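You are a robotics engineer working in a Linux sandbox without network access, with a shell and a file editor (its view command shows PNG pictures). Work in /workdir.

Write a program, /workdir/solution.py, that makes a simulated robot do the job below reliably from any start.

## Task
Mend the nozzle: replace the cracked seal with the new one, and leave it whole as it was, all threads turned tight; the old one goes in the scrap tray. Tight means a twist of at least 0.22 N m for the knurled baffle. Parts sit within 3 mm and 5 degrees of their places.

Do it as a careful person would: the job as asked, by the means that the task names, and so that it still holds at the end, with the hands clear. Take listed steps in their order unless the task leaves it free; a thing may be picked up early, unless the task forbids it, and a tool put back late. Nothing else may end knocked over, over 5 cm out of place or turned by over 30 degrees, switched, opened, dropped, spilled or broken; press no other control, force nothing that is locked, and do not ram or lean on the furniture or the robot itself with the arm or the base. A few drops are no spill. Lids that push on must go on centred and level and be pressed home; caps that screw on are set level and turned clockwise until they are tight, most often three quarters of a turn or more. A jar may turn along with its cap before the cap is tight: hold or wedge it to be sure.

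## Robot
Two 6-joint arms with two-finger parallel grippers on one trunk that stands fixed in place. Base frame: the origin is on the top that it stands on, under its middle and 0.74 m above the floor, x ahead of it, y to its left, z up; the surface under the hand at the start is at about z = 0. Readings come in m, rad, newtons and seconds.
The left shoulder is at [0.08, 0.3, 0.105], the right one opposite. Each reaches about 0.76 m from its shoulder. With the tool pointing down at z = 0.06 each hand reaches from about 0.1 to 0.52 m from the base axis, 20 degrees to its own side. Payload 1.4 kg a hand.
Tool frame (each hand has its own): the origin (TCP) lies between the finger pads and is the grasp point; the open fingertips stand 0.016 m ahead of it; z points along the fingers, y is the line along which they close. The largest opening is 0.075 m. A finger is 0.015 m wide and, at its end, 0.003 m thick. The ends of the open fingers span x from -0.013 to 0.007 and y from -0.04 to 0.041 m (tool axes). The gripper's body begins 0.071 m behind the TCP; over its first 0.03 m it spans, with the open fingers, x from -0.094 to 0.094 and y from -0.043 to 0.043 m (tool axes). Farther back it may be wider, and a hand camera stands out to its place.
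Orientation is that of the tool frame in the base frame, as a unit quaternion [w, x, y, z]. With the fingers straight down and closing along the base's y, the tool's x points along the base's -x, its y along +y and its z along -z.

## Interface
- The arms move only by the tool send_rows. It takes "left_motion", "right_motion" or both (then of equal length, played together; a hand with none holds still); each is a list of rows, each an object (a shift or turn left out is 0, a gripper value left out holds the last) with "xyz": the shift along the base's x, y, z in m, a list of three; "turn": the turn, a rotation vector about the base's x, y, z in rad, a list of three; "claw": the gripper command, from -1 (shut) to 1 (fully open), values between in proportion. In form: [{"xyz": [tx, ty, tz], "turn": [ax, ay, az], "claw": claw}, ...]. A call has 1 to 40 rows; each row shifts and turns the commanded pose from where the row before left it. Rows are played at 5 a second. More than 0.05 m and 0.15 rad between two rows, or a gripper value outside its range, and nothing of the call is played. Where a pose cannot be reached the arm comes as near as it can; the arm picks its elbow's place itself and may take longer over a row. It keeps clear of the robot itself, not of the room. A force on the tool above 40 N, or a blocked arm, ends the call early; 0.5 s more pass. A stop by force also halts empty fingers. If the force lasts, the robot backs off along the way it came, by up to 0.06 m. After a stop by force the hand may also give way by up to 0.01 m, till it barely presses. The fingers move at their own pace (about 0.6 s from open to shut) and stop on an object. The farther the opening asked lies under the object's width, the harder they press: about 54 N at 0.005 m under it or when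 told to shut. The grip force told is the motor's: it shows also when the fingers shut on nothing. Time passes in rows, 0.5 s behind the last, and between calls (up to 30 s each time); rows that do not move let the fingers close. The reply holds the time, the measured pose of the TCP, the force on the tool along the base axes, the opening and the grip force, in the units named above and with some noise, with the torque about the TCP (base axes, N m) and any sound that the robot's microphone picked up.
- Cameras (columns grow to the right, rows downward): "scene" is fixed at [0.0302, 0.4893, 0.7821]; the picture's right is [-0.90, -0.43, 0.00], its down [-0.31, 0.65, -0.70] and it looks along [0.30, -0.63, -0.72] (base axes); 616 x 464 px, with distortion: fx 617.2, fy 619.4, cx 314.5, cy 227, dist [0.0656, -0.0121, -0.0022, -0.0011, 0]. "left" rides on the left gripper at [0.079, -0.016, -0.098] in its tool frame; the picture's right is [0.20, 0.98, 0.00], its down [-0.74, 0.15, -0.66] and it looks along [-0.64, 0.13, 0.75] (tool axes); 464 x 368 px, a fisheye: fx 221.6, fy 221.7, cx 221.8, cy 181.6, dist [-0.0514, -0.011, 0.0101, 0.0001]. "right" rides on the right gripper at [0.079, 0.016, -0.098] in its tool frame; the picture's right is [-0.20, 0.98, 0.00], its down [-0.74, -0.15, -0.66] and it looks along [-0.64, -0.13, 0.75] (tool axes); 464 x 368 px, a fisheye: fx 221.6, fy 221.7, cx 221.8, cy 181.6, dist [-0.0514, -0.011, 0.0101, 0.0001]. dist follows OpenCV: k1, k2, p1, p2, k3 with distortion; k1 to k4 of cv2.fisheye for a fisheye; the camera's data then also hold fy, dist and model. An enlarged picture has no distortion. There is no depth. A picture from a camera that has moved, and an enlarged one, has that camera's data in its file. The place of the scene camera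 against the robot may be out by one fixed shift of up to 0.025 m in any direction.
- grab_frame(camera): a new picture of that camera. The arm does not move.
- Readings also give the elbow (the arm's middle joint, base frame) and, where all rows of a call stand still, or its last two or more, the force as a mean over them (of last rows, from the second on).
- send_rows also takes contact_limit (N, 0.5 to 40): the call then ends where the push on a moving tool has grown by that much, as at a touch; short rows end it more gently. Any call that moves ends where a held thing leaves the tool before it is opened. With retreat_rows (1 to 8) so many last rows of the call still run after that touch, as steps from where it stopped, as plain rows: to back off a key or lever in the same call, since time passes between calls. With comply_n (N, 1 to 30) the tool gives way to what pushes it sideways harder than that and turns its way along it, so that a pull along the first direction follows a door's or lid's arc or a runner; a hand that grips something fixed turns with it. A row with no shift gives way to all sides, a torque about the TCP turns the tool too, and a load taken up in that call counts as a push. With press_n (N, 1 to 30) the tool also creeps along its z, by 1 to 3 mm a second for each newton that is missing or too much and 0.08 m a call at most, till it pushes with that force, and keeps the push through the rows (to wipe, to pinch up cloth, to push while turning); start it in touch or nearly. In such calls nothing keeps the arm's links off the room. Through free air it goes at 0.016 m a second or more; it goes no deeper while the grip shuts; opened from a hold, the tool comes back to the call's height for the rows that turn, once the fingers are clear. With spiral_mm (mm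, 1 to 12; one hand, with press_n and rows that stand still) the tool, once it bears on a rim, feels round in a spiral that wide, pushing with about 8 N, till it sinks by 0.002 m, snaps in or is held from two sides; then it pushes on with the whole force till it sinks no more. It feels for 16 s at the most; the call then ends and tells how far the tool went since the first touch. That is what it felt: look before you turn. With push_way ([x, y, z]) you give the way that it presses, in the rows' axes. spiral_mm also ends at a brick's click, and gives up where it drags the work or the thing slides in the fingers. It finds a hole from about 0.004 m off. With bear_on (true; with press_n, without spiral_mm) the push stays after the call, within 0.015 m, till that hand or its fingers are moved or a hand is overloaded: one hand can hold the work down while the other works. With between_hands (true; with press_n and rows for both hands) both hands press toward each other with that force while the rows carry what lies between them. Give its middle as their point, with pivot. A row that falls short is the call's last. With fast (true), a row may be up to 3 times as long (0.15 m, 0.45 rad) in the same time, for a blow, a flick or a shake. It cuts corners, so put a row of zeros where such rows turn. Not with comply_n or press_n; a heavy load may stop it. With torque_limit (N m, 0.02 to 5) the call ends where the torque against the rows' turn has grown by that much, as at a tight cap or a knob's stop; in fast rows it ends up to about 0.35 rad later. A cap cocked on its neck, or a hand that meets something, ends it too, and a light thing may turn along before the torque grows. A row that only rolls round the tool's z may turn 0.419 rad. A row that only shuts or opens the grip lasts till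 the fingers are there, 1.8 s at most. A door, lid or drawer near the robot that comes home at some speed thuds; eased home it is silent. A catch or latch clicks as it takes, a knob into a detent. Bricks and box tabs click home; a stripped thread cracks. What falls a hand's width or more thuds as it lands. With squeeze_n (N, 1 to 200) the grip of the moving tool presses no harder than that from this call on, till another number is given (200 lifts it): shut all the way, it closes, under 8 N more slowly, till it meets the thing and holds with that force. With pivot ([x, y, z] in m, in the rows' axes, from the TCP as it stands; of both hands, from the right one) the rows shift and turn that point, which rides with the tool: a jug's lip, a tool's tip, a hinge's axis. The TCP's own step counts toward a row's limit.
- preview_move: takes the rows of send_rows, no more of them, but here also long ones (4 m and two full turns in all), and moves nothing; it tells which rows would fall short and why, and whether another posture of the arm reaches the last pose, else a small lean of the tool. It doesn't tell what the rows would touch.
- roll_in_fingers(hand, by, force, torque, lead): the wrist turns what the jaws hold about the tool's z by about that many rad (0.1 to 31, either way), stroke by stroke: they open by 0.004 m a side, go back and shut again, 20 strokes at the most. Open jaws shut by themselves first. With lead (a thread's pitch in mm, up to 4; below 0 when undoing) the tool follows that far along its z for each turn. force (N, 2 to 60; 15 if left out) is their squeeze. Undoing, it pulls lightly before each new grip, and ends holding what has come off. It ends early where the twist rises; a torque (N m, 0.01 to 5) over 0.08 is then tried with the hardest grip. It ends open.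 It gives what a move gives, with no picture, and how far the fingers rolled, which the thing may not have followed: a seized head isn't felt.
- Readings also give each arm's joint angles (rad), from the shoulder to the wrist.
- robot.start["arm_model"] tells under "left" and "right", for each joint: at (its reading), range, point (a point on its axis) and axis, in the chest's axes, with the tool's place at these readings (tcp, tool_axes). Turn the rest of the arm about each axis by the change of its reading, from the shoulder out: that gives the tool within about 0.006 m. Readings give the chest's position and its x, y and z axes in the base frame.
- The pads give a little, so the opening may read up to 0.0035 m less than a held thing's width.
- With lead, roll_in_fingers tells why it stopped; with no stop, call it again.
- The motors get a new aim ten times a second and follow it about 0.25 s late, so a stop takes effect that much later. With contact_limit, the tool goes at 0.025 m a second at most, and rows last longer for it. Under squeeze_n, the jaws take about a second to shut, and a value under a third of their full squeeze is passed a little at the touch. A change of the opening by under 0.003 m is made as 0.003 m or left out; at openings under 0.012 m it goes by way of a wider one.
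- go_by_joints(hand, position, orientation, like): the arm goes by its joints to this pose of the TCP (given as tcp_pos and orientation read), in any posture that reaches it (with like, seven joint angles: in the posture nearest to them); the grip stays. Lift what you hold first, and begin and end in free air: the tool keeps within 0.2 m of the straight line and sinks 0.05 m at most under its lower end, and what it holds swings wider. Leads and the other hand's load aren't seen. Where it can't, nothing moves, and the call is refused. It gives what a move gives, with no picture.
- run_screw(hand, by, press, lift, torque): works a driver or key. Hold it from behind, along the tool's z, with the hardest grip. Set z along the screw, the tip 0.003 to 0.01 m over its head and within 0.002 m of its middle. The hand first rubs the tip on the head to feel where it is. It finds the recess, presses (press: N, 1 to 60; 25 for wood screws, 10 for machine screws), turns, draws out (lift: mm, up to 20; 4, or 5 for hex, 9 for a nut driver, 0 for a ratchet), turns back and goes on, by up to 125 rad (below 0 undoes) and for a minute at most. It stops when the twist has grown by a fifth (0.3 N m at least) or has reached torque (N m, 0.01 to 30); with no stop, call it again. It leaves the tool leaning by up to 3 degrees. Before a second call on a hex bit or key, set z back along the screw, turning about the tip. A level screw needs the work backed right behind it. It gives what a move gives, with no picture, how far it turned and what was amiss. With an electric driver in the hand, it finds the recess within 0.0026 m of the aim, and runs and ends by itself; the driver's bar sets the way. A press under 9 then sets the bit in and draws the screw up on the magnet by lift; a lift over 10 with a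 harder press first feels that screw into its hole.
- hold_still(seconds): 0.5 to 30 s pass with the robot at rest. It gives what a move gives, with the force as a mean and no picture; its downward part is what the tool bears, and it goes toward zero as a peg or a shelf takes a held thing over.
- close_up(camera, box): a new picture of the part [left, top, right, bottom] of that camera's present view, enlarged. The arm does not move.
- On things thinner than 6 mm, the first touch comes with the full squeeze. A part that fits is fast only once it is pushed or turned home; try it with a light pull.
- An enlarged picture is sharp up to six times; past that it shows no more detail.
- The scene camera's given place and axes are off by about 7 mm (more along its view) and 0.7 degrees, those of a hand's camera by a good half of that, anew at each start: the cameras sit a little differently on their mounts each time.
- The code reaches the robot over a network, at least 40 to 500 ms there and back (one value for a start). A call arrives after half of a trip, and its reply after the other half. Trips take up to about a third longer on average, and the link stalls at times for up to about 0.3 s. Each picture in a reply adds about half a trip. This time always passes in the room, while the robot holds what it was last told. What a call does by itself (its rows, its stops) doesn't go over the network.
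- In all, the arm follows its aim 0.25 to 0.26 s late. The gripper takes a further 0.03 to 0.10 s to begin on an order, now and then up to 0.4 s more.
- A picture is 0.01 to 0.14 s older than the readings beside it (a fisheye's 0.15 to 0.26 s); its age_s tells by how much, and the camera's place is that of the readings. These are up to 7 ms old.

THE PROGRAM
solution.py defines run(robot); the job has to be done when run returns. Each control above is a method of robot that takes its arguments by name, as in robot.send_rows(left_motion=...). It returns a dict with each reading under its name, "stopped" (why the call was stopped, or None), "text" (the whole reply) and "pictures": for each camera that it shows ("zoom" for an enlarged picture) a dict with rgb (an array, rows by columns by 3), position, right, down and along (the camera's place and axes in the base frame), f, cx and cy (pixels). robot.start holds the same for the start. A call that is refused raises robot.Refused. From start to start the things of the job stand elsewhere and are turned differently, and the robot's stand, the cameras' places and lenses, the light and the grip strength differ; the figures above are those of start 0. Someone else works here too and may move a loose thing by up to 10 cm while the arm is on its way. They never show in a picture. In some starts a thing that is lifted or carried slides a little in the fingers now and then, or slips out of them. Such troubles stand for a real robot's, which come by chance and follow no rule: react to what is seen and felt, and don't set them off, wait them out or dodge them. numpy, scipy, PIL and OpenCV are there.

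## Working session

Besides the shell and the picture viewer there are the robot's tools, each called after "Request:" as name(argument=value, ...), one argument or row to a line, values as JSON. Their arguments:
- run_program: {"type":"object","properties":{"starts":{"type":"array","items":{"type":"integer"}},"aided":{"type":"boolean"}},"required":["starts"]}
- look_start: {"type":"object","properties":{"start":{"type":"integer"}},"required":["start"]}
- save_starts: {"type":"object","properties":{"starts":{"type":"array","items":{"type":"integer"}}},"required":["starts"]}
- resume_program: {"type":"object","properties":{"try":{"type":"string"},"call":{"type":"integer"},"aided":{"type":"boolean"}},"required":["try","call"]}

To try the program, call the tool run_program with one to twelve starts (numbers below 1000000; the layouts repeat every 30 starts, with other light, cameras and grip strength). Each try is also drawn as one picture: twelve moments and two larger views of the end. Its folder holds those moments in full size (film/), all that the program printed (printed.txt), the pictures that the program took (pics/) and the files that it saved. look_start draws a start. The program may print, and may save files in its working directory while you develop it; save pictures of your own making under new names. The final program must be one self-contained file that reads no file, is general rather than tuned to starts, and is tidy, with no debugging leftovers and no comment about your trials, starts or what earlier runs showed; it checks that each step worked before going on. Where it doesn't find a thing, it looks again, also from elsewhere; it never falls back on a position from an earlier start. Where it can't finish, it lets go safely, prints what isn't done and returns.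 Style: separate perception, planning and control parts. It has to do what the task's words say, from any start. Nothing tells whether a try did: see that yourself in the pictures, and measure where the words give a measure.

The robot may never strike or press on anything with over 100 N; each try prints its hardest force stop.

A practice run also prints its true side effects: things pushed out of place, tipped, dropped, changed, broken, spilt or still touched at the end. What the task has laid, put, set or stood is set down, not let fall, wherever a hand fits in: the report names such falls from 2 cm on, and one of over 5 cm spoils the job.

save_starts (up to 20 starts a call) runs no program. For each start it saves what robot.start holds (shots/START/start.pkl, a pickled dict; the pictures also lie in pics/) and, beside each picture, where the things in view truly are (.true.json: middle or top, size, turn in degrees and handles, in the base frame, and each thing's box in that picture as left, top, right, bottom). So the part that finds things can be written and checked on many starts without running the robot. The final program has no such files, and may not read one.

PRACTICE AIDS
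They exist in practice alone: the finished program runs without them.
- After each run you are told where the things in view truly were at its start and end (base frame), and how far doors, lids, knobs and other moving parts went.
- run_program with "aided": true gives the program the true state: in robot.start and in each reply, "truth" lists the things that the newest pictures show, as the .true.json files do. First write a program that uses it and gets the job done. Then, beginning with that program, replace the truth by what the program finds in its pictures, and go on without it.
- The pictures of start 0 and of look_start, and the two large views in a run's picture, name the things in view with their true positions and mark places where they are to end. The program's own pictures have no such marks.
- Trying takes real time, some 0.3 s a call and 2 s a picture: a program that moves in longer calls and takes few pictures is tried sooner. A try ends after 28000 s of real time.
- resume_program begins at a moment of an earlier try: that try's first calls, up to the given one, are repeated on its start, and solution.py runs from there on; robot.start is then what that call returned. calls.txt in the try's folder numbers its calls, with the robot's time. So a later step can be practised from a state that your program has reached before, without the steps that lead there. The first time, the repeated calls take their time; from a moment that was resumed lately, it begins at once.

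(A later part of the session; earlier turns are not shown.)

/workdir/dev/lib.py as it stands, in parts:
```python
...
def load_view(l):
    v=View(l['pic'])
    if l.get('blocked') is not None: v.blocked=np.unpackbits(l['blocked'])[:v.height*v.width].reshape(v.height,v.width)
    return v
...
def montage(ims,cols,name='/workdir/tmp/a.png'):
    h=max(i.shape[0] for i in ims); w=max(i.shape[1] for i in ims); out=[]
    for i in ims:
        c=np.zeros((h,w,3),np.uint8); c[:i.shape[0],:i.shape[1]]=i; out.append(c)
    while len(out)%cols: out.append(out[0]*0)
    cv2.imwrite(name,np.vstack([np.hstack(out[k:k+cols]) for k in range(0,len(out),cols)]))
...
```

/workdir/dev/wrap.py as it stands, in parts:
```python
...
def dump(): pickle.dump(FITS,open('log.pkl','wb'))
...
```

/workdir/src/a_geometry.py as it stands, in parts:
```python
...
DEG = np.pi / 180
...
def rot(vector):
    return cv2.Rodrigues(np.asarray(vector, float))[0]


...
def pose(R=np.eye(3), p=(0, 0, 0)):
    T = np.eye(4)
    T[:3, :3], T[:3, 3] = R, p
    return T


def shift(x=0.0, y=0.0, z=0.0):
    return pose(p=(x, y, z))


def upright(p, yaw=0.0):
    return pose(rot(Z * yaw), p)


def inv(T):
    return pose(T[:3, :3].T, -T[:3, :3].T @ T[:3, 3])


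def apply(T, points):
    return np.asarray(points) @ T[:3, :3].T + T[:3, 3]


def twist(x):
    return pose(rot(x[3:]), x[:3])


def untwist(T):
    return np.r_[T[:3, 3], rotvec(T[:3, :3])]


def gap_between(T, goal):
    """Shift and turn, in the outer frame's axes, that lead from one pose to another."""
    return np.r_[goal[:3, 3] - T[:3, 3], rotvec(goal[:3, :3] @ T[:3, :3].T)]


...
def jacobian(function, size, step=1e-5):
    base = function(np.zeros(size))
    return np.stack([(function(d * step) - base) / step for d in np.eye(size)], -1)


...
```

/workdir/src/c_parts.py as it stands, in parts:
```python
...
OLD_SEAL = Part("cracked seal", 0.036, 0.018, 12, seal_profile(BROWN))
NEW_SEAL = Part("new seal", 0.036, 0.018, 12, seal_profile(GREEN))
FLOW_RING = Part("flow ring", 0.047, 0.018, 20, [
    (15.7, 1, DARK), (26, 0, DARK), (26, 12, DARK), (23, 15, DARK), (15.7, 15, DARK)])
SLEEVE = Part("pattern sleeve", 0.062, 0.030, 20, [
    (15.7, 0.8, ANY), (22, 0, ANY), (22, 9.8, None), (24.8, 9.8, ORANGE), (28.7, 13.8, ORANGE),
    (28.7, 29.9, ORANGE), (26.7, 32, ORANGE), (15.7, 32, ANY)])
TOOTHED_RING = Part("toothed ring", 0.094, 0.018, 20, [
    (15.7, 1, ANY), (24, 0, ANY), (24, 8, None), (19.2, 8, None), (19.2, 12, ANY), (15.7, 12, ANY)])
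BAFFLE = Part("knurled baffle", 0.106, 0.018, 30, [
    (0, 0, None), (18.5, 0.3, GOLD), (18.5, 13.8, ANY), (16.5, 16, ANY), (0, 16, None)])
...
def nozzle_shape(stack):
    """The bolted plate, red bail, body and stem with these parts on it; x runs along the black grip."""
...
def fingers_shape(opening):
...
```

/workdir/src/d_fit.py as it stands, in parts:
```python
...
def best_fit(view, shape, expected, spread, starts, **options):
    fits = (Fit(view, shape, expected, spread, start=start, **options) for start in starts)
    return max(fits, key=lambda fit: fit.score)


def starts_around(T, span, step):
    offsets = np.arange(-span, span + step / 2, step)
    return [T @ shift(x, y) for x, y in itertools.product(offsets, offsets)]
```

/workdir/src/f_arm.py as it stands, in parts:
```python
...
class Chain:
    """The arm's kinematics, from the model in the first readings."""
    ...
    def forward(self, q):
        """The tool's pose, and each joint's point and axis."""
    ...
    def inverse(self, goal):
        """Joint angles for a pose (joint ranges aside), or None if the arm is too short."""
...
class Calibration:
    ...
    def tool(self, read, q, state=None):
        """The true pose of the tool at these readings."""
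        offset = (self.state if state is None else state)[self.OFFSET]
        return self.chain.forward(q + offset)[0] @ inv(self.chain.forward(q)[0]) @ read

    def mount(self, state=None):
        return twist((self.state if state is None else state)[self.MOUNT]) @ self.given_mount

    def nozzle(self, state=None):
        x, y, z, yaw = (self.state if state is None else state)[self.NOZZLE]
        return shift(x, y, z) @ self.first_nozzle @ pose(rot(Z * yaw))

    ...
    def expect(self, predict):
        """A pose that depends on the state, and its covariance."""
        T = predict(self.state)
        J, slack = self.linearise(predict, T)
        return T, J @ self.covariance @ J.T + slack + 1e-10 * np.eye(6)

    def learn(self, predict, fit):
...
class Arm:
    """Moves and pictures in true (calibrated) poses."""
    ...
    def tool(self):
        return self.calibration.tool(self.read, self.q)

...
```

Request:
run_program(
  starts=[0,2,10,14,15,17,18,21,24,28],
  aided=true,
)

```text
start 0: the program ran to its end; ended at 33 s after 23 calls; force stops 0; side effects: none; picture: runs/012_start0/film.png
truly, at the start (base frame, m): new seal middle [0.266, 0.113, 0.006], turned -42.0 degrees; flow ring middle [0.28, -0.065, 0.054], turned -90.0 degrees; pattern sleeve middle [0.28, -0.065, 0.078], turned -90.0 degrees; toothed ring middle [0.28, -0.065, 0.1], turned -90.0 degrees; knurled baffle middle [0.28, -0.065, 0.114], turned -90.0 degrees; cracked seal middle [0.28, -0.065, 0.042], turned -90.0 degrees; scrap tray top [0.285, -0.305, 0.004], turned -90.0 degrees; scrap tray middle [0.285, -0.305, 0.015], turned -90.0 degrees; leaflet middle [0.526, -0.042, 0.133], turned -109.0 degrees
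truly, at the end (base frame, m): new seal middle [0.266, 0.113, 0.006], turned -42.0 degrees; flow ring middle [0.28, -0.065, 0.054], turned -90.0 degrees; pattern sleeve middle [0.28, -0.065, 0.078], turned -90.0 degrees; toothed ring middle [0.28, -0.065, 0.1], turned -90.0 degrees; knurled baffle middle [0.28, -0.065, 0.114], turned -90.0 degrees; cracked seal middle [0.28, -0.065, 0.042], turned -90.0 degrees; scrap tray top [0.285, -0.305, 0.004], turned -90.0 degrees; scrap tray middle [0.285, -0.305, 0.015], turned -90.0 degrees; leaflet middle [0.526, -0.042, 0.133], turned -109.0 degrees
0.9777777777777777

start 2: the program ran to its end; ended at 32 s after 23 calls; force stops 0; side effects: none; picture: runs/012_start2/film.png
truly, at the start (base frame, m): new seal middle [0.267, 0.148, 0.006], turned -107.0 degrees; flow ring middle [0.28, -0.065, 0.054], turned -90.0 degrees; pattern sleeve middle [0.28, -0.065, 0.078], turned -90.0 degrees; toothed ring middle [0.28, -0.065, 0.1], turned -90.0 degrees; knurled baffle middle [0.28, -0.065, 0.114], turned -90.0 degrees; cracked seal middle [0.28, -0.065, 0.042], turned -90.0 degrees; scrap tray top [0.285, -0.305, 0.004], turned -90.0 degrees; scrap tray middle [0.285, -0.305, 0.015], turned -90.0 degrees; leaflet middle [0.501, 0.031, 0.133], turned -101.0 degrees
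truly, at the end (base frame, m): new seal middle [0.267, 0.148, 0.006], turned -107.0 degrees; flow ring middle [0.28, -0.065, 0.054], turned -90.0 degrees; pattern sleeve middle [0.28, -0.065, 0.078], turned -90.0 degrees; toothed ring middle [0.28, -0.065, 0.1], turned -90.0 degrees; knurled baffle middle [0.28, -0.065, 0.114], turned -90.0 degrees; cracked seal middle [0.28, -0.065, 0.042], turned -90.0 degrees; scrap tray top [0.285, -0.305, 0.004], turned -90.0 degrees; scrap tray middle [0.285, -0.305, 0.015], turned -90.0 degrees; leaflet middle [0.501, 0.031, 0.133], turned -101.0 degrees
0.9893617021276596

start 10: the program ran to its end; ended at 33 s after 23 calls; force stops 0; side effects: none; picture: runs/012_start10/film.png
truly, at the start (base frame, m): new seal middle [0.325, 0.156, 0.006], turned -56.0 degrees; flow ring middle [0.28, -0.065, 0.054], turned -90.0 degrees; pattern sleeve middle [0.28, -0.065, 0.078], turned -90.0 degrees; toothed ring middle [0.28, -0.065, 0.1], turned -90.0 degrees; knurled baffle middle [0.28, -0.065, 0.114], turned -90.0 degrees; cracked seal middle [0.28, -0.065, 0.042], turned -90.0 degrees; scrap tray top [0.285, -0.305, 0.004], turned -90.0 degrees; scrap tray middle [0.285, -0.305, 0.015], turned -90.0 degrees; leaflet middle [0.534, -0.071, 0.133], turned -97.0 degrees
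truly, at the end (base frame, m): new seal middle [0.325, 0.156, 0.006], turned -56.0 degrees; flow ring middle [0.28, -0.065, 0.054], turned -90.0 degrees; pattern sleeve middle [0.28, -0.065, 0.078], turned -90.0 degrees; toothed ring middle [0.28, -0.065, 0.1], turned -90.0 degrees; knurled baffle middle [0.28, -0.065, 0.114], turned -90.0 degrees; cracked seal middle [0.28, -0.065, 0.042], turned -90.0 degrees; scrap tray top [0.285, -0.305, 0.004], turned -90.0 degrees; scrap tray middle [0.285, -0.305, 0.015], turned -90.0 degrees; leaflet middle [0.534, -0.071, 0.133], turned -97.0 degrees
0.9655172413793104

start 14: the program ran to its end; ended at 29 s after 23 calls; force stops 0; side effects: none; picture: runs/012_start14/film.png
truly, at the start (base frame, m): new seal middle [0.368, -0.246, 0.006], turned -36.0 degrees; flow ring middle [0.315, -0.131, 0.054], turned -45.0 degrees; pattern sleeve middle [0.315, -0.131, 0.078], turned -45.0 degrees; toothed ring middle [0.315, -0.131, 0.1], turned -45.0 degrees; knurled baffle middle [0.315, -0.131, 0.114], turned -45.0 degrees; cracked seal middle [0.315, -0.131, 0.042], turned -45.0 degrees; scrap tray top [0.488, -0.297, 0.004], turned -45.0 degrees; scrap tray middle [0.488, -0.297, 0.015], turned -45.0 degrees; leaflet middle [0.507, 0.064, 0.133], turned -65.0 degrees
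truly, at the end (base frame, m): new seal middle [0.368, -0.246, 0.006], turned -36.0 degrees; flow ring middle [0.315, -0.131, 0.054], turned -45.0 degrees; pattern sleeve middle [0.315, -0.131, 0.078], turned -45.0 degrees; toothed ring middle [0.315, -0.131, 0.1], turned -45.0 degrees; knurled baffle middle [0.315, -0.131, 0.114], turned -45.0 degrees; cracked seal middle [0.315, -0.131, 0.042], turned -45.0 degrees; scrap tray top [0.488, -0.297, 0.004], turned -45.0 degrees; scrap tray middle [0.488, -0.297, 0.015], turned -45.0 degrees; leaflet middle [0.507, 0.064, 0.133], turned -65.0 degrees
0.9187977510606768

start 15: the program ran to its end; ended at 33 s after 23 calls; force stops 0; side effects: none; picture: runs/012_start15/film.png
truly, at the start (base frame, m): new seal middle [0.246, -0.015, 0.006], turned -168.0 degrees; flow ring middle [0.315, -0.131, 0.054], turned -45.0 degrees; pattern sleeve middle [0.315, -0.131, 0.078], turned -45.0 degrees; toothed ring middle [0.315, -0.131, 0.1], turned -45.0 degrees; knurled baffle middle [0.315, -0.131, 0.114], turned -45.0 degrees; cracked seal middle [0.315, -0.131, 0.042], turned -45.0 degrees; scrap tray top [0.488, -0.297, 0.004], turned -45.0 degrees; scrap tray middle [0.488, -0.297, 0.015], turned -45.0 degrees; leaflet middle [0.466, 0.049, 0.133], turned -36.0 degrees
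truly, at the end (base frame, m): new seal middle [0.246, -0.015, 0.006], turned -168.0 degrees; flow ring middle [0.315, -0.131, 0.054], turned -45.0 degrees; pattern sleeve middle [0.315, -0.131, 0.078], turned -45.0 degrees; toothed ring middle [0.315, -0.131, 0.1], turned -45.0 degrees; knurled baffle middle [0.315, -0.131, 0.114], turned -45.0 degrees; cracked seal middle [0.315, -0.131, 0.042], turned -45.0 degrees; scrap tray top [0.488, -0.297, 0.004], turned -45.0 degrees; scrap tray middle [0.488, -0.297, 0.015], turned -45.0 degrees; leaflet middle [0.466, 0.049, 0.133], turned -36.0 degrees
0.8977272727272727

start 17: the program ran to its end; ended at 32 s after 23 calls; force stops 0; side effects: none; picture: runs/012_start17/film.png
truly, at the start (base frame, m): new seal middle [0.154, 0.039, 0.006], turned -137.0 degrees; flow ring middle [0.315, -0.131, 0.054], turned -45.0 degrees; pattern sleeve middle [0.315, -0.131, 0.078], turned -45.0 degrees; toothed ring middle [0.315, -0.131, 0.1], turned -45.0 degrees; knurled baffle middle [0.315, -0.131, 0.114], turned -45.0 degrees; cracked seal middle [0.315, -0.131, 0.042], turned -45.0 degrees; scrap tray top [0.488, -0.297, 0.004], turned -45.0 degrees; scrap tray middle [0.488, -0.297, 0.015], turned -45.0 degrees; leaflet middle [0.496, 0.034, 0.133], turned -46.0 degrees
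truly, at the end (base frame, m): new seal middle [0.154, 0.039, 0.006], turned -137.0 degrees; flow ring middle [0.315, -0.131, 0.054], turned -45.0 degrees; pattern sleeve middle [0.315, -0.131, 0.078], turned -45.0 degrees; toothed ring middle [0.315, -0.131, 0.1], turned -45.0 degrees; knurled baffle middle [0.315, -0.131, 0.114], turned -45.0 degrees; cracked seal middle [0.315, -0.131, 0.042], turned -45.0 degrees; scrap tray top [0.488, -0.297, 0.004], turned -45.0 degrees; scrap tray middle [0.488, -0.297, 0.015], turned -45.0 degrees; leaflet middle [0.496, 0.034, 0.133], turned -46.0 degrees
0.9404761904761905

start 18: the program ran to its end; ended at 35 s after 23 calls; force stops 0; side effects: none; picture: runs/012_start18/film.png
truly, at the start (base frame, m): new seal middle [0.169, -0.072, 0.006], turned 105.0 degrees; flow ring middle [0.315, -0.131, 0.054], turned -45.0 degrees; pattern sleeve middle [0.315, -0.131, 0.078], turned -45.0 degrees; toothed ring middle [0.315, -0.131, 0.1], turned -45.0 degrees; knurled baffle middle [0.315, -0.131, 0.114], turned -45.0 degrees; cracked seal middle [0.315, -0.131, 0.042], turned -45.0 degrees; scrap tray top [0.488, -0.297, 0.004], turned -45.0 degrees; scrap tray middle [0.488, -0.297, 0.015], turned -45.0 degrees; leaflet middle [0.511, 0.125, 0.133], turned -46.0 degrees
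truly, at the end (base frame, m): new seal middle [0.169, -0.072, 0.006], turned 105.0 degrees; flow ring middle [0.315, -0.131, 0.054], turned -45.0 degrees; pattern sleeve middle [0.315, -0.131, 0.078], turned -45.0 degrees; toothed ring middle [0.315, -0.131, 0.1], turned -45.0 degrees; knurled baffle middle [0.315, -0.131, 0.114], turned -45.0 degrees; cracked seal middle [0.315, -0.131, 0.042], turned -45.0 degrees; scrap tray top [0.488, -0.297, 0.004], turned -45.0 degrees; scrap tray middle [0.488, -0.297, 0.015], turned -45.0 degrees; leaflet middle [0.511, 0.125, 0.133], turned -46.0 degrees
0.9294117647058824

start 21: the program ran to its end; ended at 33 s after 23 calls; force stops 0; side effects: none; picture: runs/012_start21/film.png
truly, at the start (base frame, m): new seal middle [0.163, -0.022, 0.006], turned -177.0 degrees; flow ring middle [0.23, -0.165, 0.054], turned -90.0 degrees; pattern sleeve middle [0.23, -0.165, 0.078], turned -90.0 degrees; toothed ring middle [0.23, -0.165, 0.1], turned -90.0 degrees; knurled baffle middle [0.23, -0.165, 0.114], turned -90.0 degrees; scrap tray top [0.235, -0.405, 0.004], turned -90.0 degrees; leaflet middle [0.503, -0.275, 0.133], turned -103.0 degrees; scrap tray middle [0.235, -0.405, 0.015], turned -90.0 degrees; gauge rest middle [0.275, 0.7, 0.01], turned -90.0 degrees
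truly, at the end (base frame, m): new seal middle [0.163, -0.022, 0.006], turned -177.0 degrees; flow ring middle [0.23, -0.165, 0.054], turned -90.0 degrees; pattern sleeve middle [0.23, -0.165, 0.078], turned -90.0 degrees; toothed ring middle [0.23, -0.165, 0.1], turned -90.0 degrees; knurled baffle middle [0.23, -0.165, 0.114], turned -90.0 degrees; cracked seal middle [0.23, -0.165, 0.042], turned -90.0 degrees; scrap tray top [0.235, -0.405, 0.004], turned -90.0 degrees; scrap tray middle [0.235, -0.405, 0.015], turned -90.0 degrees; leaflet middle [0.503, -0.275, 0.133], turned -103.0 degrees; gauge rest middle [0.275, 0.7, 0.01], turned -90.0 degrees
0.898876404494382

start 24: the program ran to its end; ended at 31 s after 23 calls; force stops 0; side effects: none; picture: runs/012_start24/film.png
truly, at the start (base frame, m): new seal middle [0.369, -0.045, 0.006], turned -143.0 degrees; flow ring middle [0.315, -0.131, 0.054], turned -45.0 degrees; pattern sleeve middle [0.315, -0.131, 0.078], turned -45.0 degrees; toothed ring middle [0.315, -0.131, 0.1], turned -45.0 degrees; knurled baffle middle [0.315, -0.131, 0.114], turned -45.0 degrees; cracked seal middle [0.315, -0.131, 0.042], turned -45.0 degrees; scrap tray top [0.488, -0.297, 0.004], turned -45.0 degrees; scrap tray middle [0.488, -0.297, 0.015], turned -45.0 degrees; leaflet middle [0.492, 0.085, 0.133], turned -34.0 degrees
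truly, at the end (base frame, m): new seal middle [0.369, -0.045, 0.006], turned -143.0 degrees; flow ring middle [0.315, -0.131, 0.054], turned -45.0 degrees; pattern sleeve middle [0.315, -0.131, 0.078], turned -45.0 degrees; toothed ring middle [0.315, -0.131, 0.1], turned -45.0 degrees; knurled baffle middle [0.315, -0.131, 0.114], turned -45.0 degrees; scrap tray top [0.488, -0.297, 0.004], turned -45.0 degrees; scrap tray middle [0.488, -0.297, 0.015], turned -45.0 degrees; leaflet middle [0.492, 0.085, 0.133], turned -34.0 degrees
0.9377218476631924

start 28: the program ran to its end; ended at 28 s after 23 calls; force stops 0; side effects: none; picture: runs/012_start28/film.png
truly, at the start (base frame, m): new seal middle [0.148, -0.171, 0.006], turned 47.0 degrees; flow ring middle [0.23, -0.115, 0.054], turned -90.0 degrees; pattern sleeve middle [0.23, -0.115, 0.078], turned -90.0 degrees; toothed ring middle [0.23, -0.115, 0.1], turned -90.0 degrees; knurled baffle middle [0.23, -0.115, 0.114], turned -90.0 degrees; cracked seal middle [0.23, -0.115, 0.042], turned -90.0 degrees; scrap tray top [0.235, -0.355, 0.004], turned -90.0 degrees; leaflet middle [0.437, -0.238, 0.133], turned -81.0 degrees; scrap tray middle [0.235, -0.355, 0.015], turned -90.0 degrees
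truly, at the end (base frame, m): new seal middle [0.148, -0.171, 0.006], turned 47.0 degrees; flow ring middle [0.23, -0.115, 0.054], turned -90.0 degrees; pattern sleeve middle [0.23, -0.115, 0.078], turned -90.0 degrees; toothed ring middle [0.23, -0.115, 0.1], turned -90.0 degrees; knurled baffle middle [0.23, -0.115, 0.114], turned -90.0 degrees; cracked seal middle [0.23, -0.115, 0.042], turned -90.0 degrees; scrap tray top [0.235, -0.355, 0.004], turned -90.0 degrees; scrap tray middle [0.235, -0.355, 0.015], turned -90.0 degrees; leaflet middle [0.437, -0.238, 0.133], turned -81.0 degrees
0.9069767441860465
```

```bash
cd /workdir && cat > tmp/m2.py <<'E'
exec(open('/workdir/dev/lib.py').read())
ims=[]
for n in (0,15,17,24,28):
    L=pickle.load(open(f'runs/012_start{n}/log.pkl','rb'))
    ims+=[cv2.resize(l['pic']['rgb'][:,:,::-1],None,fx=.8,fy=.8,interpolation=cv2.INTER_AREA) for l in L if l['tag'] in('over','wide new seal','wide scrap tray')]
montage(ims,5)
E
python3 tmp/m2.py
```

```text
(no output)
```

View /workdir/tmp/a.png

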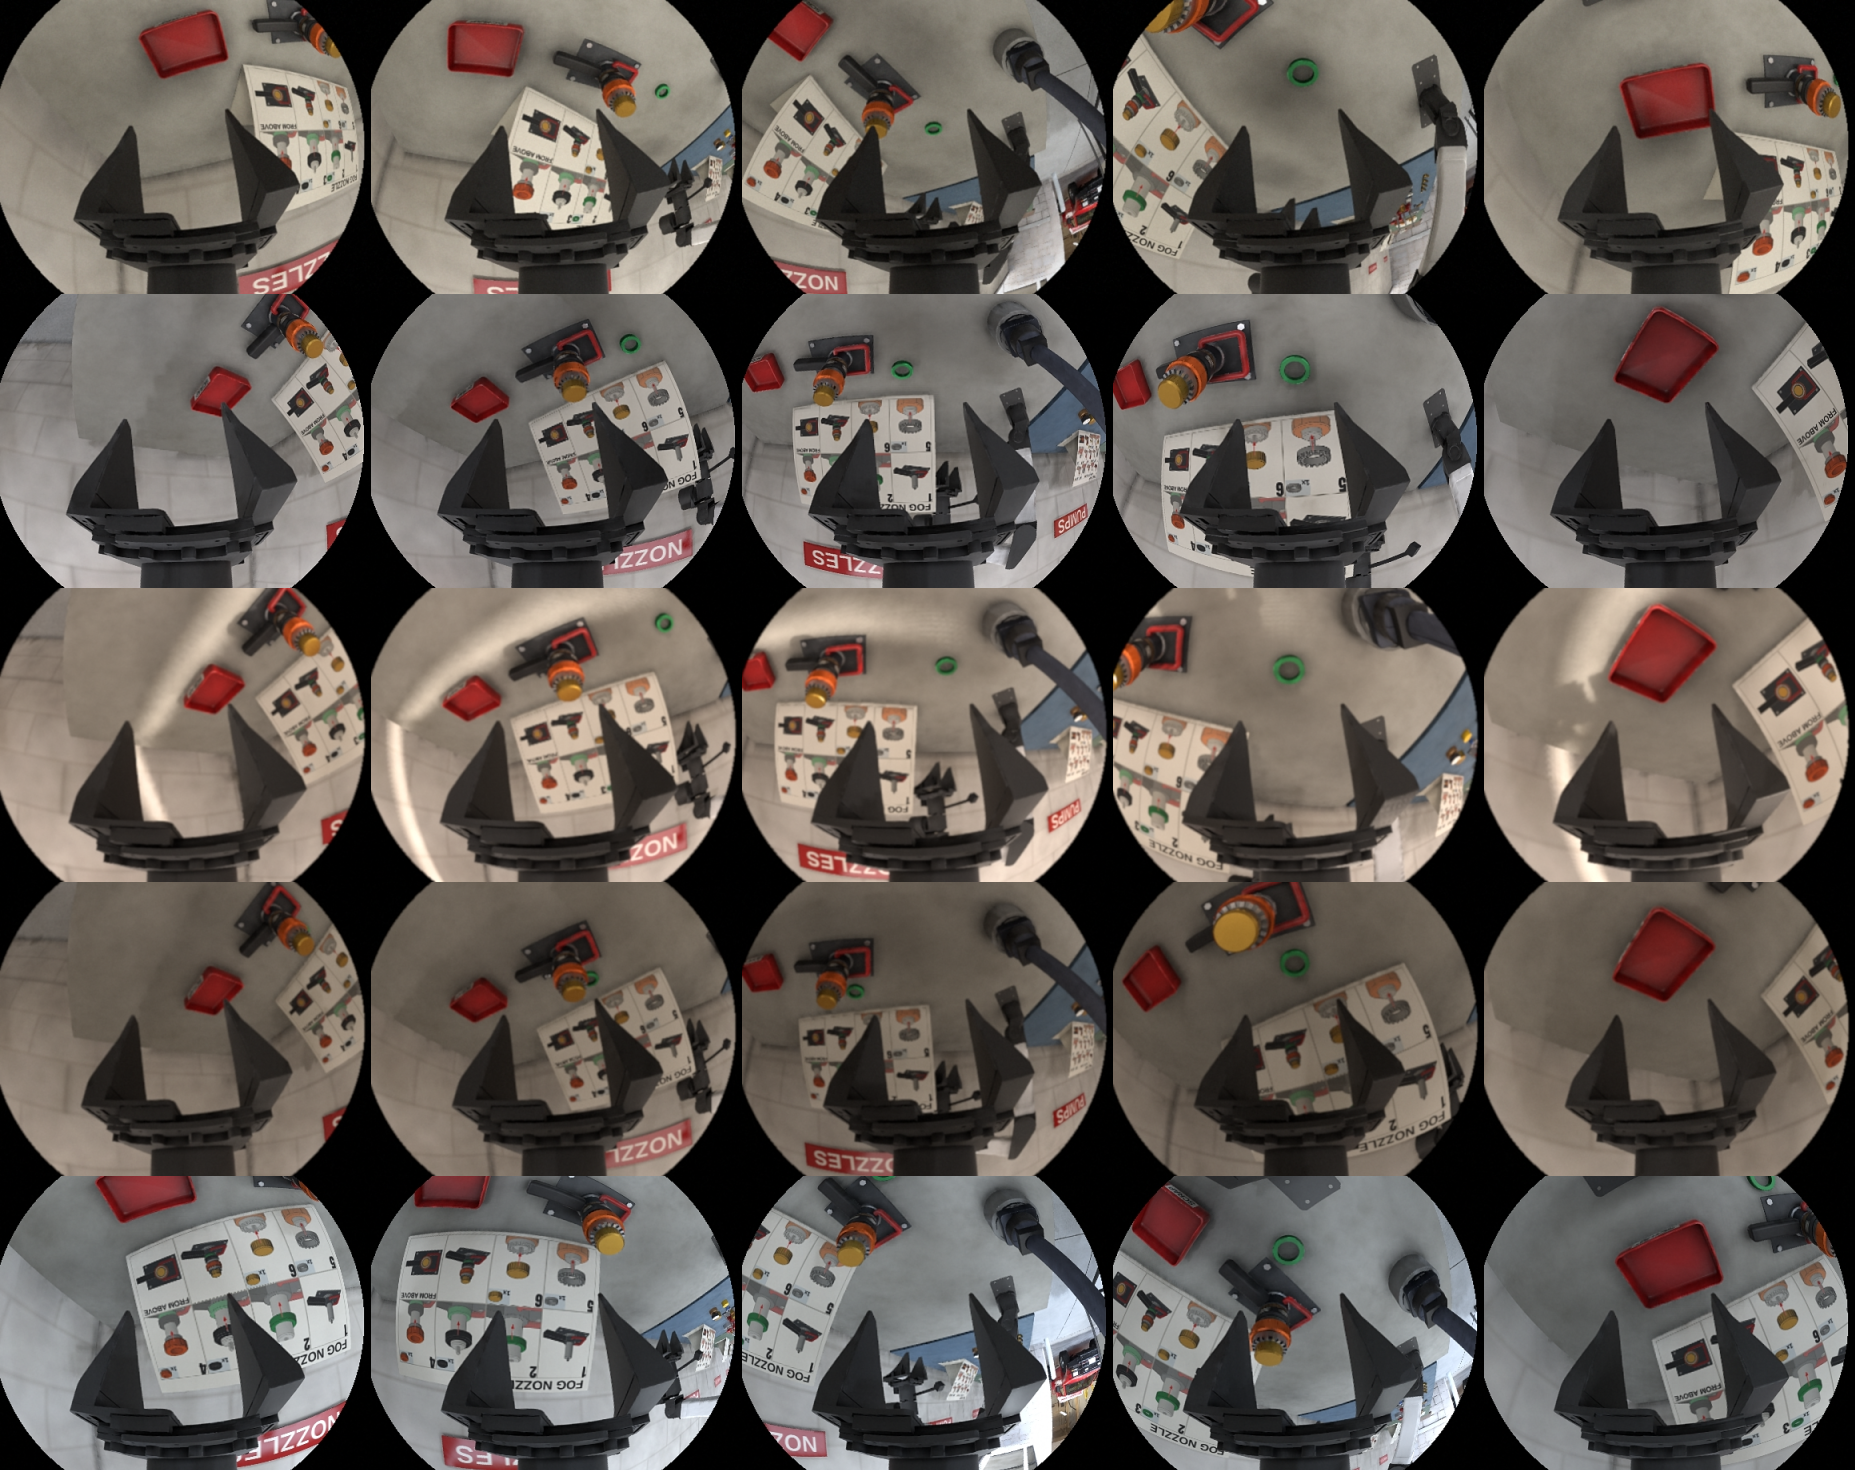

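```bash
cd /workdir && cat > tmp/k1.py <<'E'
exec(open('/workdir/dev/lib.py').read())
stack=[OLD_SEAL,FLOW_RING,SLEEVE,TOOTHED_RING,BAFFLE]; NS=nozzle_shape(stack); OUT={}
for n in (0,2,10,14,15,17,18,21,24,28):
    L=pickle.load(open(f'runs/012_start{n}/log.pkl','rb')); TR=L[-1]['truth']; st=L[-1]['start']
    class R: start=st
    a=Arm(R,'right'); c=a.calibration
    v=load_view(L[0]); fn=lambda s: inv(c.mount(s)); T,S=c.expect(fn)
    f=best_fit(v,fingers_shape(L[0]['gap']),T,S,starts_around(T,.007,.007),reaches=(20,12,8,5,3,2,2)); c.learn(fn,f); rec=[('mount',None,None,f.T,f.information)]
    t=TR['knurled baffle']; N=upright([*t['centre'][:2],0],t['yaw']*DEG); c.first_nozzle=N; sc=[]
    for k,l in enumerate([l for l in L if l['tag']=='noz']):
        fn=lambda s,l=l: inv(c.tool(l['read'],l['q'],s)@c.mount(s))@c.nozzle(s); T,S=c.expect(fn); v=load_view(l)
        f=best_fit(v,NS,T,S,starts_around(T,.016,.008) if k==0 else [T],reaches=(14,10,6,4,3,2,2)); c.learn(fn,f); sc.append(f.score); rec.append(('noz',l['read'],l['q'],f.T,f.information))
    res=[untwist(inv(fn(c.state))@f.T) for fn,f in c.sightings[1:]]
    l=[l for l in L if l['tag']=='new seal'][0]; cam=c.tool(l['read'],l['q'])@c.mount(); P=shift(*TR['new seal']['centre'][:2]); T=inv(cam)@P
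    f=best_fit(load_view(l),NEW_SEAL.shape,T,[.01,.01,.01,.03,.03,1e-3],starts_around(T,.012,.006),reaches=(14,10,6,4,3,2,2)); rec.append(('seal',l['read'],l['q'],f.T,f.information))
    k=np.array([1e3]*3+[57.3]*3)
    print(n,np.round(sc,2),'dq',(c.state[:6]/DEG).round(1),'noz',(c.state[12:]*[1e3,1e3,1e3,57]).round(1),'seal',round(f.score,2),(gap_between(P,cam@f.T)*k).round(1)[:5],'res',(np.sqrt(np.mean(np.square(res),0))*k).round(2))
    OUT[n]=dict(rec=rec,N=N,P=P,start={k:v for k,v in st.items() if k!='pictures'},mount=c.given_mount)
pickle.dump(OUT,open('tmp/k1.pkl','wb'))
E
time python3 tmp/k1.py
```

```text
0 [0.73 0.8  0.73 0.74 0.78] dq [-0.1  0.5  0.6  4.  -0.3 -0.1] noz [-17.9   1.2  -0.1  -0.2] seal 0.83 [-17.4   6.5   1.9   0.9  -0. ] res [0.81 0.91 0.36 0.16 0.11 0.18]
2 [0.78 0.82 0.79 0.86 0.77] dq [ 0.   0.5 -0.7 -0.2 -0.4  0.5] noz [ 3.9  2.7 -0.2  0.4] seal 0.8 [ 3.9  3.5  1.9  0.6 -0.2] res [1.44 1.38 0.49 0.18 0.17 0.24]
10 [0.77 0.82 0.74 0.87 0.75] dq [ 0.   0.2 -0.3  0.1  1.3  2.5] noz [ 3.   0.4 -0.1 -0.3] seal 0.83 [ 4.1  2.9  1.2  0.7 -0. ] res [1.16 0.65 0.25 0.07 0.15 0.18]
14 [0.82 0.84 0.75 0.83 0.84] dq [ 0.  -0.2  0.1  0.5  0.9  0.1] noz [-1.8 -2.5  0.  -0.6] seal 0.86 [-1.9 -3.4 -1.  -0.2 -0.2] res [0.42 1.31 0.33 0.21 0.05 0.23]
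15 [0.82 0.85 0.81 0.82 0.87] dq [ 0.   0.  -0.1 -0.6  2.6  2.6] noz [ 4.7 -3.3 -0.1 -0.6] seal 0.87 [ 6.3 -1.8  0.7  0.3 -0.1] res [0.58 0.76 0.3  0.08 0.11 0.17]
17 [0.79 0.8  0.71 0.8  0.79] dq [ 0.   0.7 -1.4 -0.1 -0.7  0.6] noz [ 5.8  3.9 -0.3 -0.6] seal 0.83 [2.1 7.6 3.3 1.  0. ] res [1.35 2.31 0.98 0.34 0.15 0.5 ]
18 [0.79 0.82 0.78 0.87 0.81] dq [ 0.  -0.3 -0.1 -2.6 -0.5  0.3] noz [10.3  1.3 -0.   0.3] seal 0.84 [9.8 0.5 0.9 0.5 0.1] res [0.45 0.29 0.31 0.11 0.06 0.15]
21 [0.74 0.78 0.74 0.77 0.73] dq [-0.  -0.1  0.5  2.4  0.8 -0.7] noz [-11.2  -2.5  -0.   -0.3] seal 0.82 [-12.9   1.    1.1   0.9   0.2] res [0.7  0.44 0.38 0.12 0.13 0.16]
24 [0.79 0.83 0.73 0.77 0.81] dq [-0.   0.   0.3  1.4 -0.7  0.8] noz [-7.7  2.5 -0.1 -0.1] seal 0.86 [-7.   4.8 -1.1  0.5 -0.4] res [0.56 0.82 0.38 0.12 0.09 0.21]
28 [0.78 0.83 0.78 0.86 0.79] dq [ 0.1  0.6 -0.9 -1.8  1.3 -3. ] noz [13.9 -3.4 -0.1 -0.8] seal 0.82 [12.9 -4.4  0.6  0.  -0. ] res [1.16 1.42 0.56 0.21 0.15 0.24]
real	0m48.724s
user	0m49.466s
sys	0m0.957s
```

```bash
cd /workdir && cat > tmp/k2.py <<'E'
exec(open('/workdir/dev/lib.py').read())
OUT=pickle.load(open('tmp/k1.pkl','rb'))
np.set_printoptions(precision=2,floatmode='fixed',sign=' ')
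for n in (0,17,18,28,2):
    o=OUT[n]; ch=Chain(o['start'],'right'); mount=inv(o['rec'][0][3]); print(n,'mount',untwist(mount@inv(o['mount']))*np.array([1e3]*3+[57.3]*3))
    for tag,read,q,T,H in o['rec'][1:6]:
        true=o['N']@inv(T)@inv(mount); F=ch.forward(q)[0]
        e=ch.inverse(true@inv(read)@F)-q
        print('  q',q,'e',e/DEG,'tcp',gap_between(read,true)*np.array([1e3]*3+[57.3]*3),'fk',gap_between(read,F)[:3]*1e3)
E
python3 tmp/k2.py
```

```text
0 mount [-0.92 -1.29 -2.80  0.20 -0.13 -0.08]
  q [ 0.82  0.21  1.44  1.49  1.56 -0.02] e [-2.43  3.05 -2.70  4.50 -0.11 -2.62] tcp [  5.31 -13.83  -0.34  -3.31   3.51   0.18] fk [-0.29  0.39 -0.06]
  q [ 0.70  0.24  1.42  1.49  1.56  0.87] e [-2.01  3.62 -3.65  5.00  0.10 -2.34] tcp [  3.85 -12.34  -0.85  -3.12   3.84   0.33] fk [ 0.10  0.25 -0.10]
  q [ 0.94  0.21  1.46  1.48  1.58 -0.85] e [-2.82  2.69 -2.13  4.57 -0.27 -2.64] tcp [  6.16 -16.31  -1.94  -3.82   3.46  -0.19] fk [ 0.05  0.52  0.29]
  q [ 0.83 -0.01  1.93  1.24  1.58 -0.01] e [-2.96  2.87 -1.97  4.03 -0.13 -3.23] tcp [  4.24 -14.74   0.88  -3.34   3.67   0.27] fk [ 0.30  0.52 -0.23]
  q [ 0.82  0.37  1.29  1.45  1.58  0.00] e [-2.26  3.36 -3.51  5.08  0.07 -2.41] tcp [  6.11 -14.93  -1.18  -3.56   3.43   0.16] fk [ 0.04  0.01 -0.49]
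17 mount [-1.78 -0.53  7.98 -0.01 -0.01 -0.25]
  q [ 0.58  0.16  1.49  1.48  1.58  0.01] e [-0.05 -1.15  0.96 -1.09 -0.39  0.03] tcp [-0.50  0.77  0.75  1.03 -0.85 -0.07] fk [-0.01 -0.12 -0.15]
  q [ 0.47  0.16  1.52  1.48  1.57  0.87] e [ 0.07 -0.53 -0.02 -0.40 -0.30 -0.43] tcp [ 0.38  1.31  2.48  0.70 -0.72  0.50] fk [-0.25  0.13 -0.27]
  q [ 0.70  0.18  1.49  1.48  1.56 -0.85] e [-0.21 -0.85  0.59 -0.69 -0.89  0.78] tcp [-1.71  1.12  0.84  1.28 -0.14 -0.99] fk [-0.25 -0.28  0.24]
  q [ 0.59 -0.08  1.99  1.24  1.57 -0.02] e [ 0.07 -1.27  0.16  0.72 -0.62 -0.01] tcp [-4.25 -0.41  4.05  0.73  0.02  0.07] fk [ 0.34 -0.32  0.33]
  q [ 0.58  0.30  1.38  1.44  1.57  0.00] e [ 0.27 -1.44  0.94 -0.93 -0.61  0.06] tcp [-2.36  2.37  3.21  1.29 -0.85  0.24] fk [-0.27 -0.01  0.18]
18 mount [-3.36  0.39  5.22 -0.18  0.16 -0.16]
  q [ 0.59  0.16  1.49  1.47  1.58  0.02] e [ 0.88 -2.39  2.23 -2.93 -0.43  1.49] tcp [-1.97  6.57  0.43  2.17 -2.29 -0.59] fk [-0.09  0.38 -0.17]
  q [ 0.46  0.16  1.52  1.48  1.56  0.85] e [ 0.64 -2.54  2.43 -2.96 -0.48  1.11] tcp [-1.02  5.19  1.02  1.82 -2.50 -0.46] fk [-0.34  0.23 -0.19]
  q [ 0.70  0.18  1.49  1.49  1.56 -0.86] e [ 1.04 -2.09  2.02 -2.82 -0.48  1.87] tcp [-3.28  7.11  0.29  2.25 -1.85 -0.82] fk [ 0.00  0.25  0.03]
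  q [ 0.59 -0.08  1.99  1.24  1.57 -0.01] e [ 1.17 -2.63  1.88 -2.48 -0.58  1.66] tcp [-2.52  6.93 -0.18  2.33 -2.31 -0.48] fk [ 0.31  0.16  0.22]
  q [ 0.58  0.30  1.38  1.44  1.57 -0.00] e [ 0.79 -2.42  2.68 -3.23 -0.61  1.21] tcp [-2.29  6.86  0.21  2.19 -2.09 -0.39] fk [ 0.06  0.05 -0.38]
28 mount [ 0.51 -0.68  6.95  0.06  0.17  0.05]
  q [ 0.83 -0.05  1.71  1.48  1.59  0.02] e [ 2.97 -0.79  0.41 -1.99  1.48 -0.92] tcp [-0.56  8.87  0.03  0.79 -2.67  3.85] fk [ 0.15  0.26  0.22]
  q [ 0.68 -0.06  1.75  1.46  1.57  0.84] e [ 2.70 -1.13  0.74 -1.79  1.47 -1.48] tcp [-2.46  5.20 -0.44  0.27 -2.62  4.16] fk [ 0.18 -0.13  0.16]
  q [ 0.96 -0.03  1.72  1.47  1.56 -0.84] e [ 2.95 -0.43  0.22 -1.95  1.26 -0.54] tcp [-1.79 11.93  0.54  1.11 -2.25  3.48] fk [-0.10 -0.05  0.28]
  q [ 0.84 -0.30  2.17  1.28  1.57 -0.01] e [ 3.62 -1.02  0.01 -0.66  1.22 -0.49] tcp [-2.28  5.72  1.78  0.48 -2.00  4.11] fk [ 0.30 -0.34  0.05]
  q [ 0.83  0.10  1.62  1.41  1.57  0.01] e [ 2.51 -0.76  0.39 -1.64  1.33 -1.51] tcp [-1.41  7.83  0.71  0.59 -2.36  3.98] fk [ 0.23  0.06  0.25]
2 mount [ 4.74  3.09 -4.38 -0.15  0.08 -0.02]
  q [ 0.82  0.22  1.42  1.49  1.58  0.01] e [ 0.14 -0.48  0.62 -0.82 -0.43  1.02] tcp [-1.44  2.48 -0.62  0.81 -0.14 -0.87] fk [ 0.01 -0.06  0.34]
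  q [ 0.70  0.22  1.44  1.49  1.57  0.87] e [ 0.14 -0.68  0.72 -0.56 -0.23  0.63] tcp [-1.51  0.93  0.37  0.51 -0.25 -0.49] fk [-0.48  0.44  0.45]
  q [ 0.93  0.24  1.42  1.50  1.56 -0.85] e [ 0.10 -0.37  0.52 -0.44 -0.58  1.34] tcp [-2.95  0.88 -0.73  0.56  0.29 -1.25] fk [-0.42  0.12 -0.02]
  q [ 0.83 -0.02  1.94  1.23  1.57 -0.02] e [ 0.36 -0.77  0.30  0.41 -0.45  1.15] tcp [-4.70  0.15  1.91  0.33  0.28 -0.79] fk [ 0.00  0.61  0.07]
  q [ 0.82  0.38  1.27  1.46  1.57  0.00] e [ 0.21 -0.60  0.82 -0.84 -0.43  0.98] tcp [-2.22  2.34 -0.32  0.77 -0.08 -0.75] fk [-0.39  0.32 -0.15]
```

```bash
cd /workdir && cat > tmp/k3.py <<'E'
exec(open('/workdir/dev/lib.py').read())
from scipy.optimize import least_squares
OUT=pickle.load(open('tmp/k1.pkl','rb'))
np.set_printoptions(precision=2,floatmode='fixed',sign=' ')
K=np.array([1e3]*3+[57.3]*3)
def feats(ch,q):
    T,P,A=ch.forward(q); com=apply(T,[-.035,0,-.1])
    tq=lambda p,j: np.cross(p-P[j],-Z)@A[j]
    return np.array([[0,tq(com,1),0,0,0,0],[0,tq(P[2],1),0,0,0,0],[0,0,tq(com,2),0,0,0],[0,0,0,tq(com,3),0,0],[0,0,0,0,tq(com,4),0]]).T
def build(o):
    ch=Chain(o['start'],'right'); rows=[]
    for tag,read,q,T,H in o['rec']:
        if tag=='mount': rows.append((tag,None,None,T,np.linalg.cholesky(H+1e-3*np.eye(6)).T,None)); continue
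        J=jacobian(lambda d: untwist(inv(T)@inv(ch.forward(q+d)[0]@o['mount'])@ch.forward(q)[0]@o['mount']@T),6)
        S=J@J.T*(0.1*DEG)**2
        if tag=='seal': S=S+np.diag([.0005,.0005,.0005,0.002,.002,10])**2
        W=H@np.linalg.inv(np.eye(6)+S@H); W=(W+W.T)/2+1e-3*np.eye(6)
        rows.append((tag,inv(ch.forward(q)[0])@read,q,T,np.linalg.cholesky(W).T,feats(ch,q)))
    return ch,rows
B={n:build(o) for n,o in OUT.items()}
SP=np.r_[np.array([1,1,1,3,2,2])*DEG,[.004]*3,[.35*DEG]*3,.02,.02,.02,.01]
def res(n,x,k,raw=False):
    o=OUT[n]; ch,rows=B[n]; m=twist(x[6:12])@o['mount']; out=[x/SP]; R=[]
    for tag,c,q,T,Wc,F in rows:
        if tag=='mount': r=untwist(inv(T)@inv(m))
        else: r=untwist(inv(T)@inv(shift(*x[12:15])@ch.forward(q+x[:6]+F@k)[0]@c@m)@(o['N']@pose(rot(Z*x[15])) if tag=='noz' else o['P']))
        out.append(Wc@r); R.append(r)
    return np.array(R) if raw else np.concatenate(out)
for usek in (0,1):
    k=np.zeros(5); XS={n:np.zeros(16) for n in OUT}
    for it in range(4):
        A=np.eye(5)/(5*DEG)**2*(1 if usek else 1e12); b=-A@k; tot=0
        for n in OUT:
            x=XS[n]; J=jacobian(lambda d:res(n,x+d[:16],k+d[16:]),21); r=res(n,x,k); Jx,Jk=J[:,:16],J[:,16:]
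            Pi=np.linalg.pinv(Jx); XS[n]=x-Pi@r; Q=np.eye(len(r))-Jx@Pi; A+=Jk.T@Q@Jk; b-=Jk.T@Q@r; tot+=r@r
        if it<3: k+=np.linalg.solve(A,b)
    print('chi2',tot,'k deg/m',k/DEG,np.sqrt(np.diag(np.linalg.inv(A)))/DEG)
    RR=[]
    for n in OUT:
        x=XS[n]; ch=B[n][0]; q0=np.array(OUT[n]['start']['right_joint angles'])[ch.used]
        RR.append(res(n,x,k,True)*K)
        if usek: print(n,'dq',x[:6]/DEG,'shift',x[12:15]*1e3,'err at start',(gap_between(ch.forward(q0)[0],shift(*x[12:15])@ch.forward(q0+x[:6]+feats(ch,q0)@k)[0])*K),q0[1])
    print(np.c_[np.mean(RR,0),np.std(RR,0)][1:])
E
time python3 tmp/k3.py
```

```text
chi2 564.3856385227455 k deg/m [ 0.00  0.00  0.00  0.00  0.00] [ 0.00  0.00  0.00  0.00  0.00]
[[-0.45  0.89 -0.04  0.17  0.07 -0.00  1.00  0.48  0.31  0.08  0.15  0.03]
 [ 0.03  0.29  0.12  0.09 -0.03  0.27  0.44  0.92  0.28  0.13  0.07  0.13]
 [ 0.36 -0.33 -0.46 -0.09  0.01 -0.39  0.35  0.53  0.20  0.07  0.06  0.17]
 [-0.09 -0.48  0.27 -0.05  0.01  0.10  0.88  1.14  0.30  0.25  0.17  0.07]
 [-0.73  0.46  0.47  0.07  0.05  0.11  0.72  0.70  0.64  0.16  0.08  0.09]
 [ 0.29 -1.86 -0.59 -0.47  0.08 -0.18  1.03  1.58  1.04  0.33  0.15  0.30]]
chi2 524.940396569939 k deg/m [  0.52   0.26   1.46   7.60  10.67] [ 1.22  1.48  1.48  2.10  3.41]
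0 dq [-0.16  0.37 -0.15  4.45 -0.35 -0.46] shift [17.82 -0.95 -1.22] err at start [-1.12 -1.05  0.15  0.35  5.11  0.28] 0.072
2 dq [-0.40  1.20 -0.19 -1.86 -0.38  0.47] shift [-8.72 -4.30  8.48] err at start [-0.75 -5.24 -1.48  0.38 -0.34 -0.86] 0.433
10 dq [ 0.03  0.33 -0.02 -0.80  1.27  2.38] shift [-4.14 -1.94  4.73] err at start [-1.53 -3.61 -0.18 -1.26  0.00 -2.35] 0.435
14 dq [ 0.26 -0.64 -0.57  1.17  0.85 -0.02] shift [ 3.82  2.20 -2.60] err at start [-0.25  1.20  1.34 -0.86  0.47  0.28] 0.435
15 dq [ 0.69  0.05  0.11 -1.29  2.62  2.71] shift [-3.55 -0.12  3.42] err at start [ 0.55 -1.48 -0.76 -2.58 -0.67 -2.06] 0.433
17 dq [-0.24  0.79  0.09 -1.89 -0.69  0.10] shift [-7.30 -3.90  8.99] err at start [-0.39 -3.29  0.34  0.68 -0.50 -0.33] 0.433
18 dq [-0.36 -0.45  0.29 -3.33 -0.52  0.32] shift [-11.86   0.23   3.28] err at start [-0.09 -0.15  0.09  0.53 -2.98 -0.66] 0.435
21 dq [-0.13 -0.45  0.44  2.59  0.80 -0.94] shift [ 12.25   3.70   0.07] err at start [-0.40 -2.95  0.56 -1.43  2.85  0.83] 0.428
24 dq [-0.27 -0.24  0.48  1.04 -0.74  0.56] shift [ 7.39 -1.40  1.80] err at start [ 0.17 -0.41 -0.17  0.73  1.79 -0.84] 0.435
28 dq [ 0.29  0.73  0.25 -3.58  1.27 -3.35] shift [-14.45   1.27   7.78] err at start [-1.25 -3.65 -0.44 -1.35 -2.17  3.60] 0.072
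[[-0.33  0.82 -0.09  0.16  0.05 -0.01  0.92  0.48  0.33  0.09  0.14  0.03]
 [-0.17  0.16  0.11  0.06 -0.01  0.27  0.40  0.93  0.27  0.13  0.06  0.13]
 [ 0.67 -0.31 -0.46 -0.09 -0.03 -0.39  0.43  0.55  0.19  0.07  0.07  0.17]
 [-0.01 -0.65  0.02 -0.13 -0.02  0.10  0.95  1.12  0.35  0.25  0.20  0.07]
 [-0.68  0.54  0.53  0.10  0.05  0.11  0.67  0.69  0.65  0.16  0.07  0.09]
 [ 0.47 -1.16 -0.22 -0.31 -0.01 -0.12  0.90  1.41  1.22  0.30  0.14  0.30]]
real	0m3.128s
user	0m3.208s
sys	0m0.060s
```

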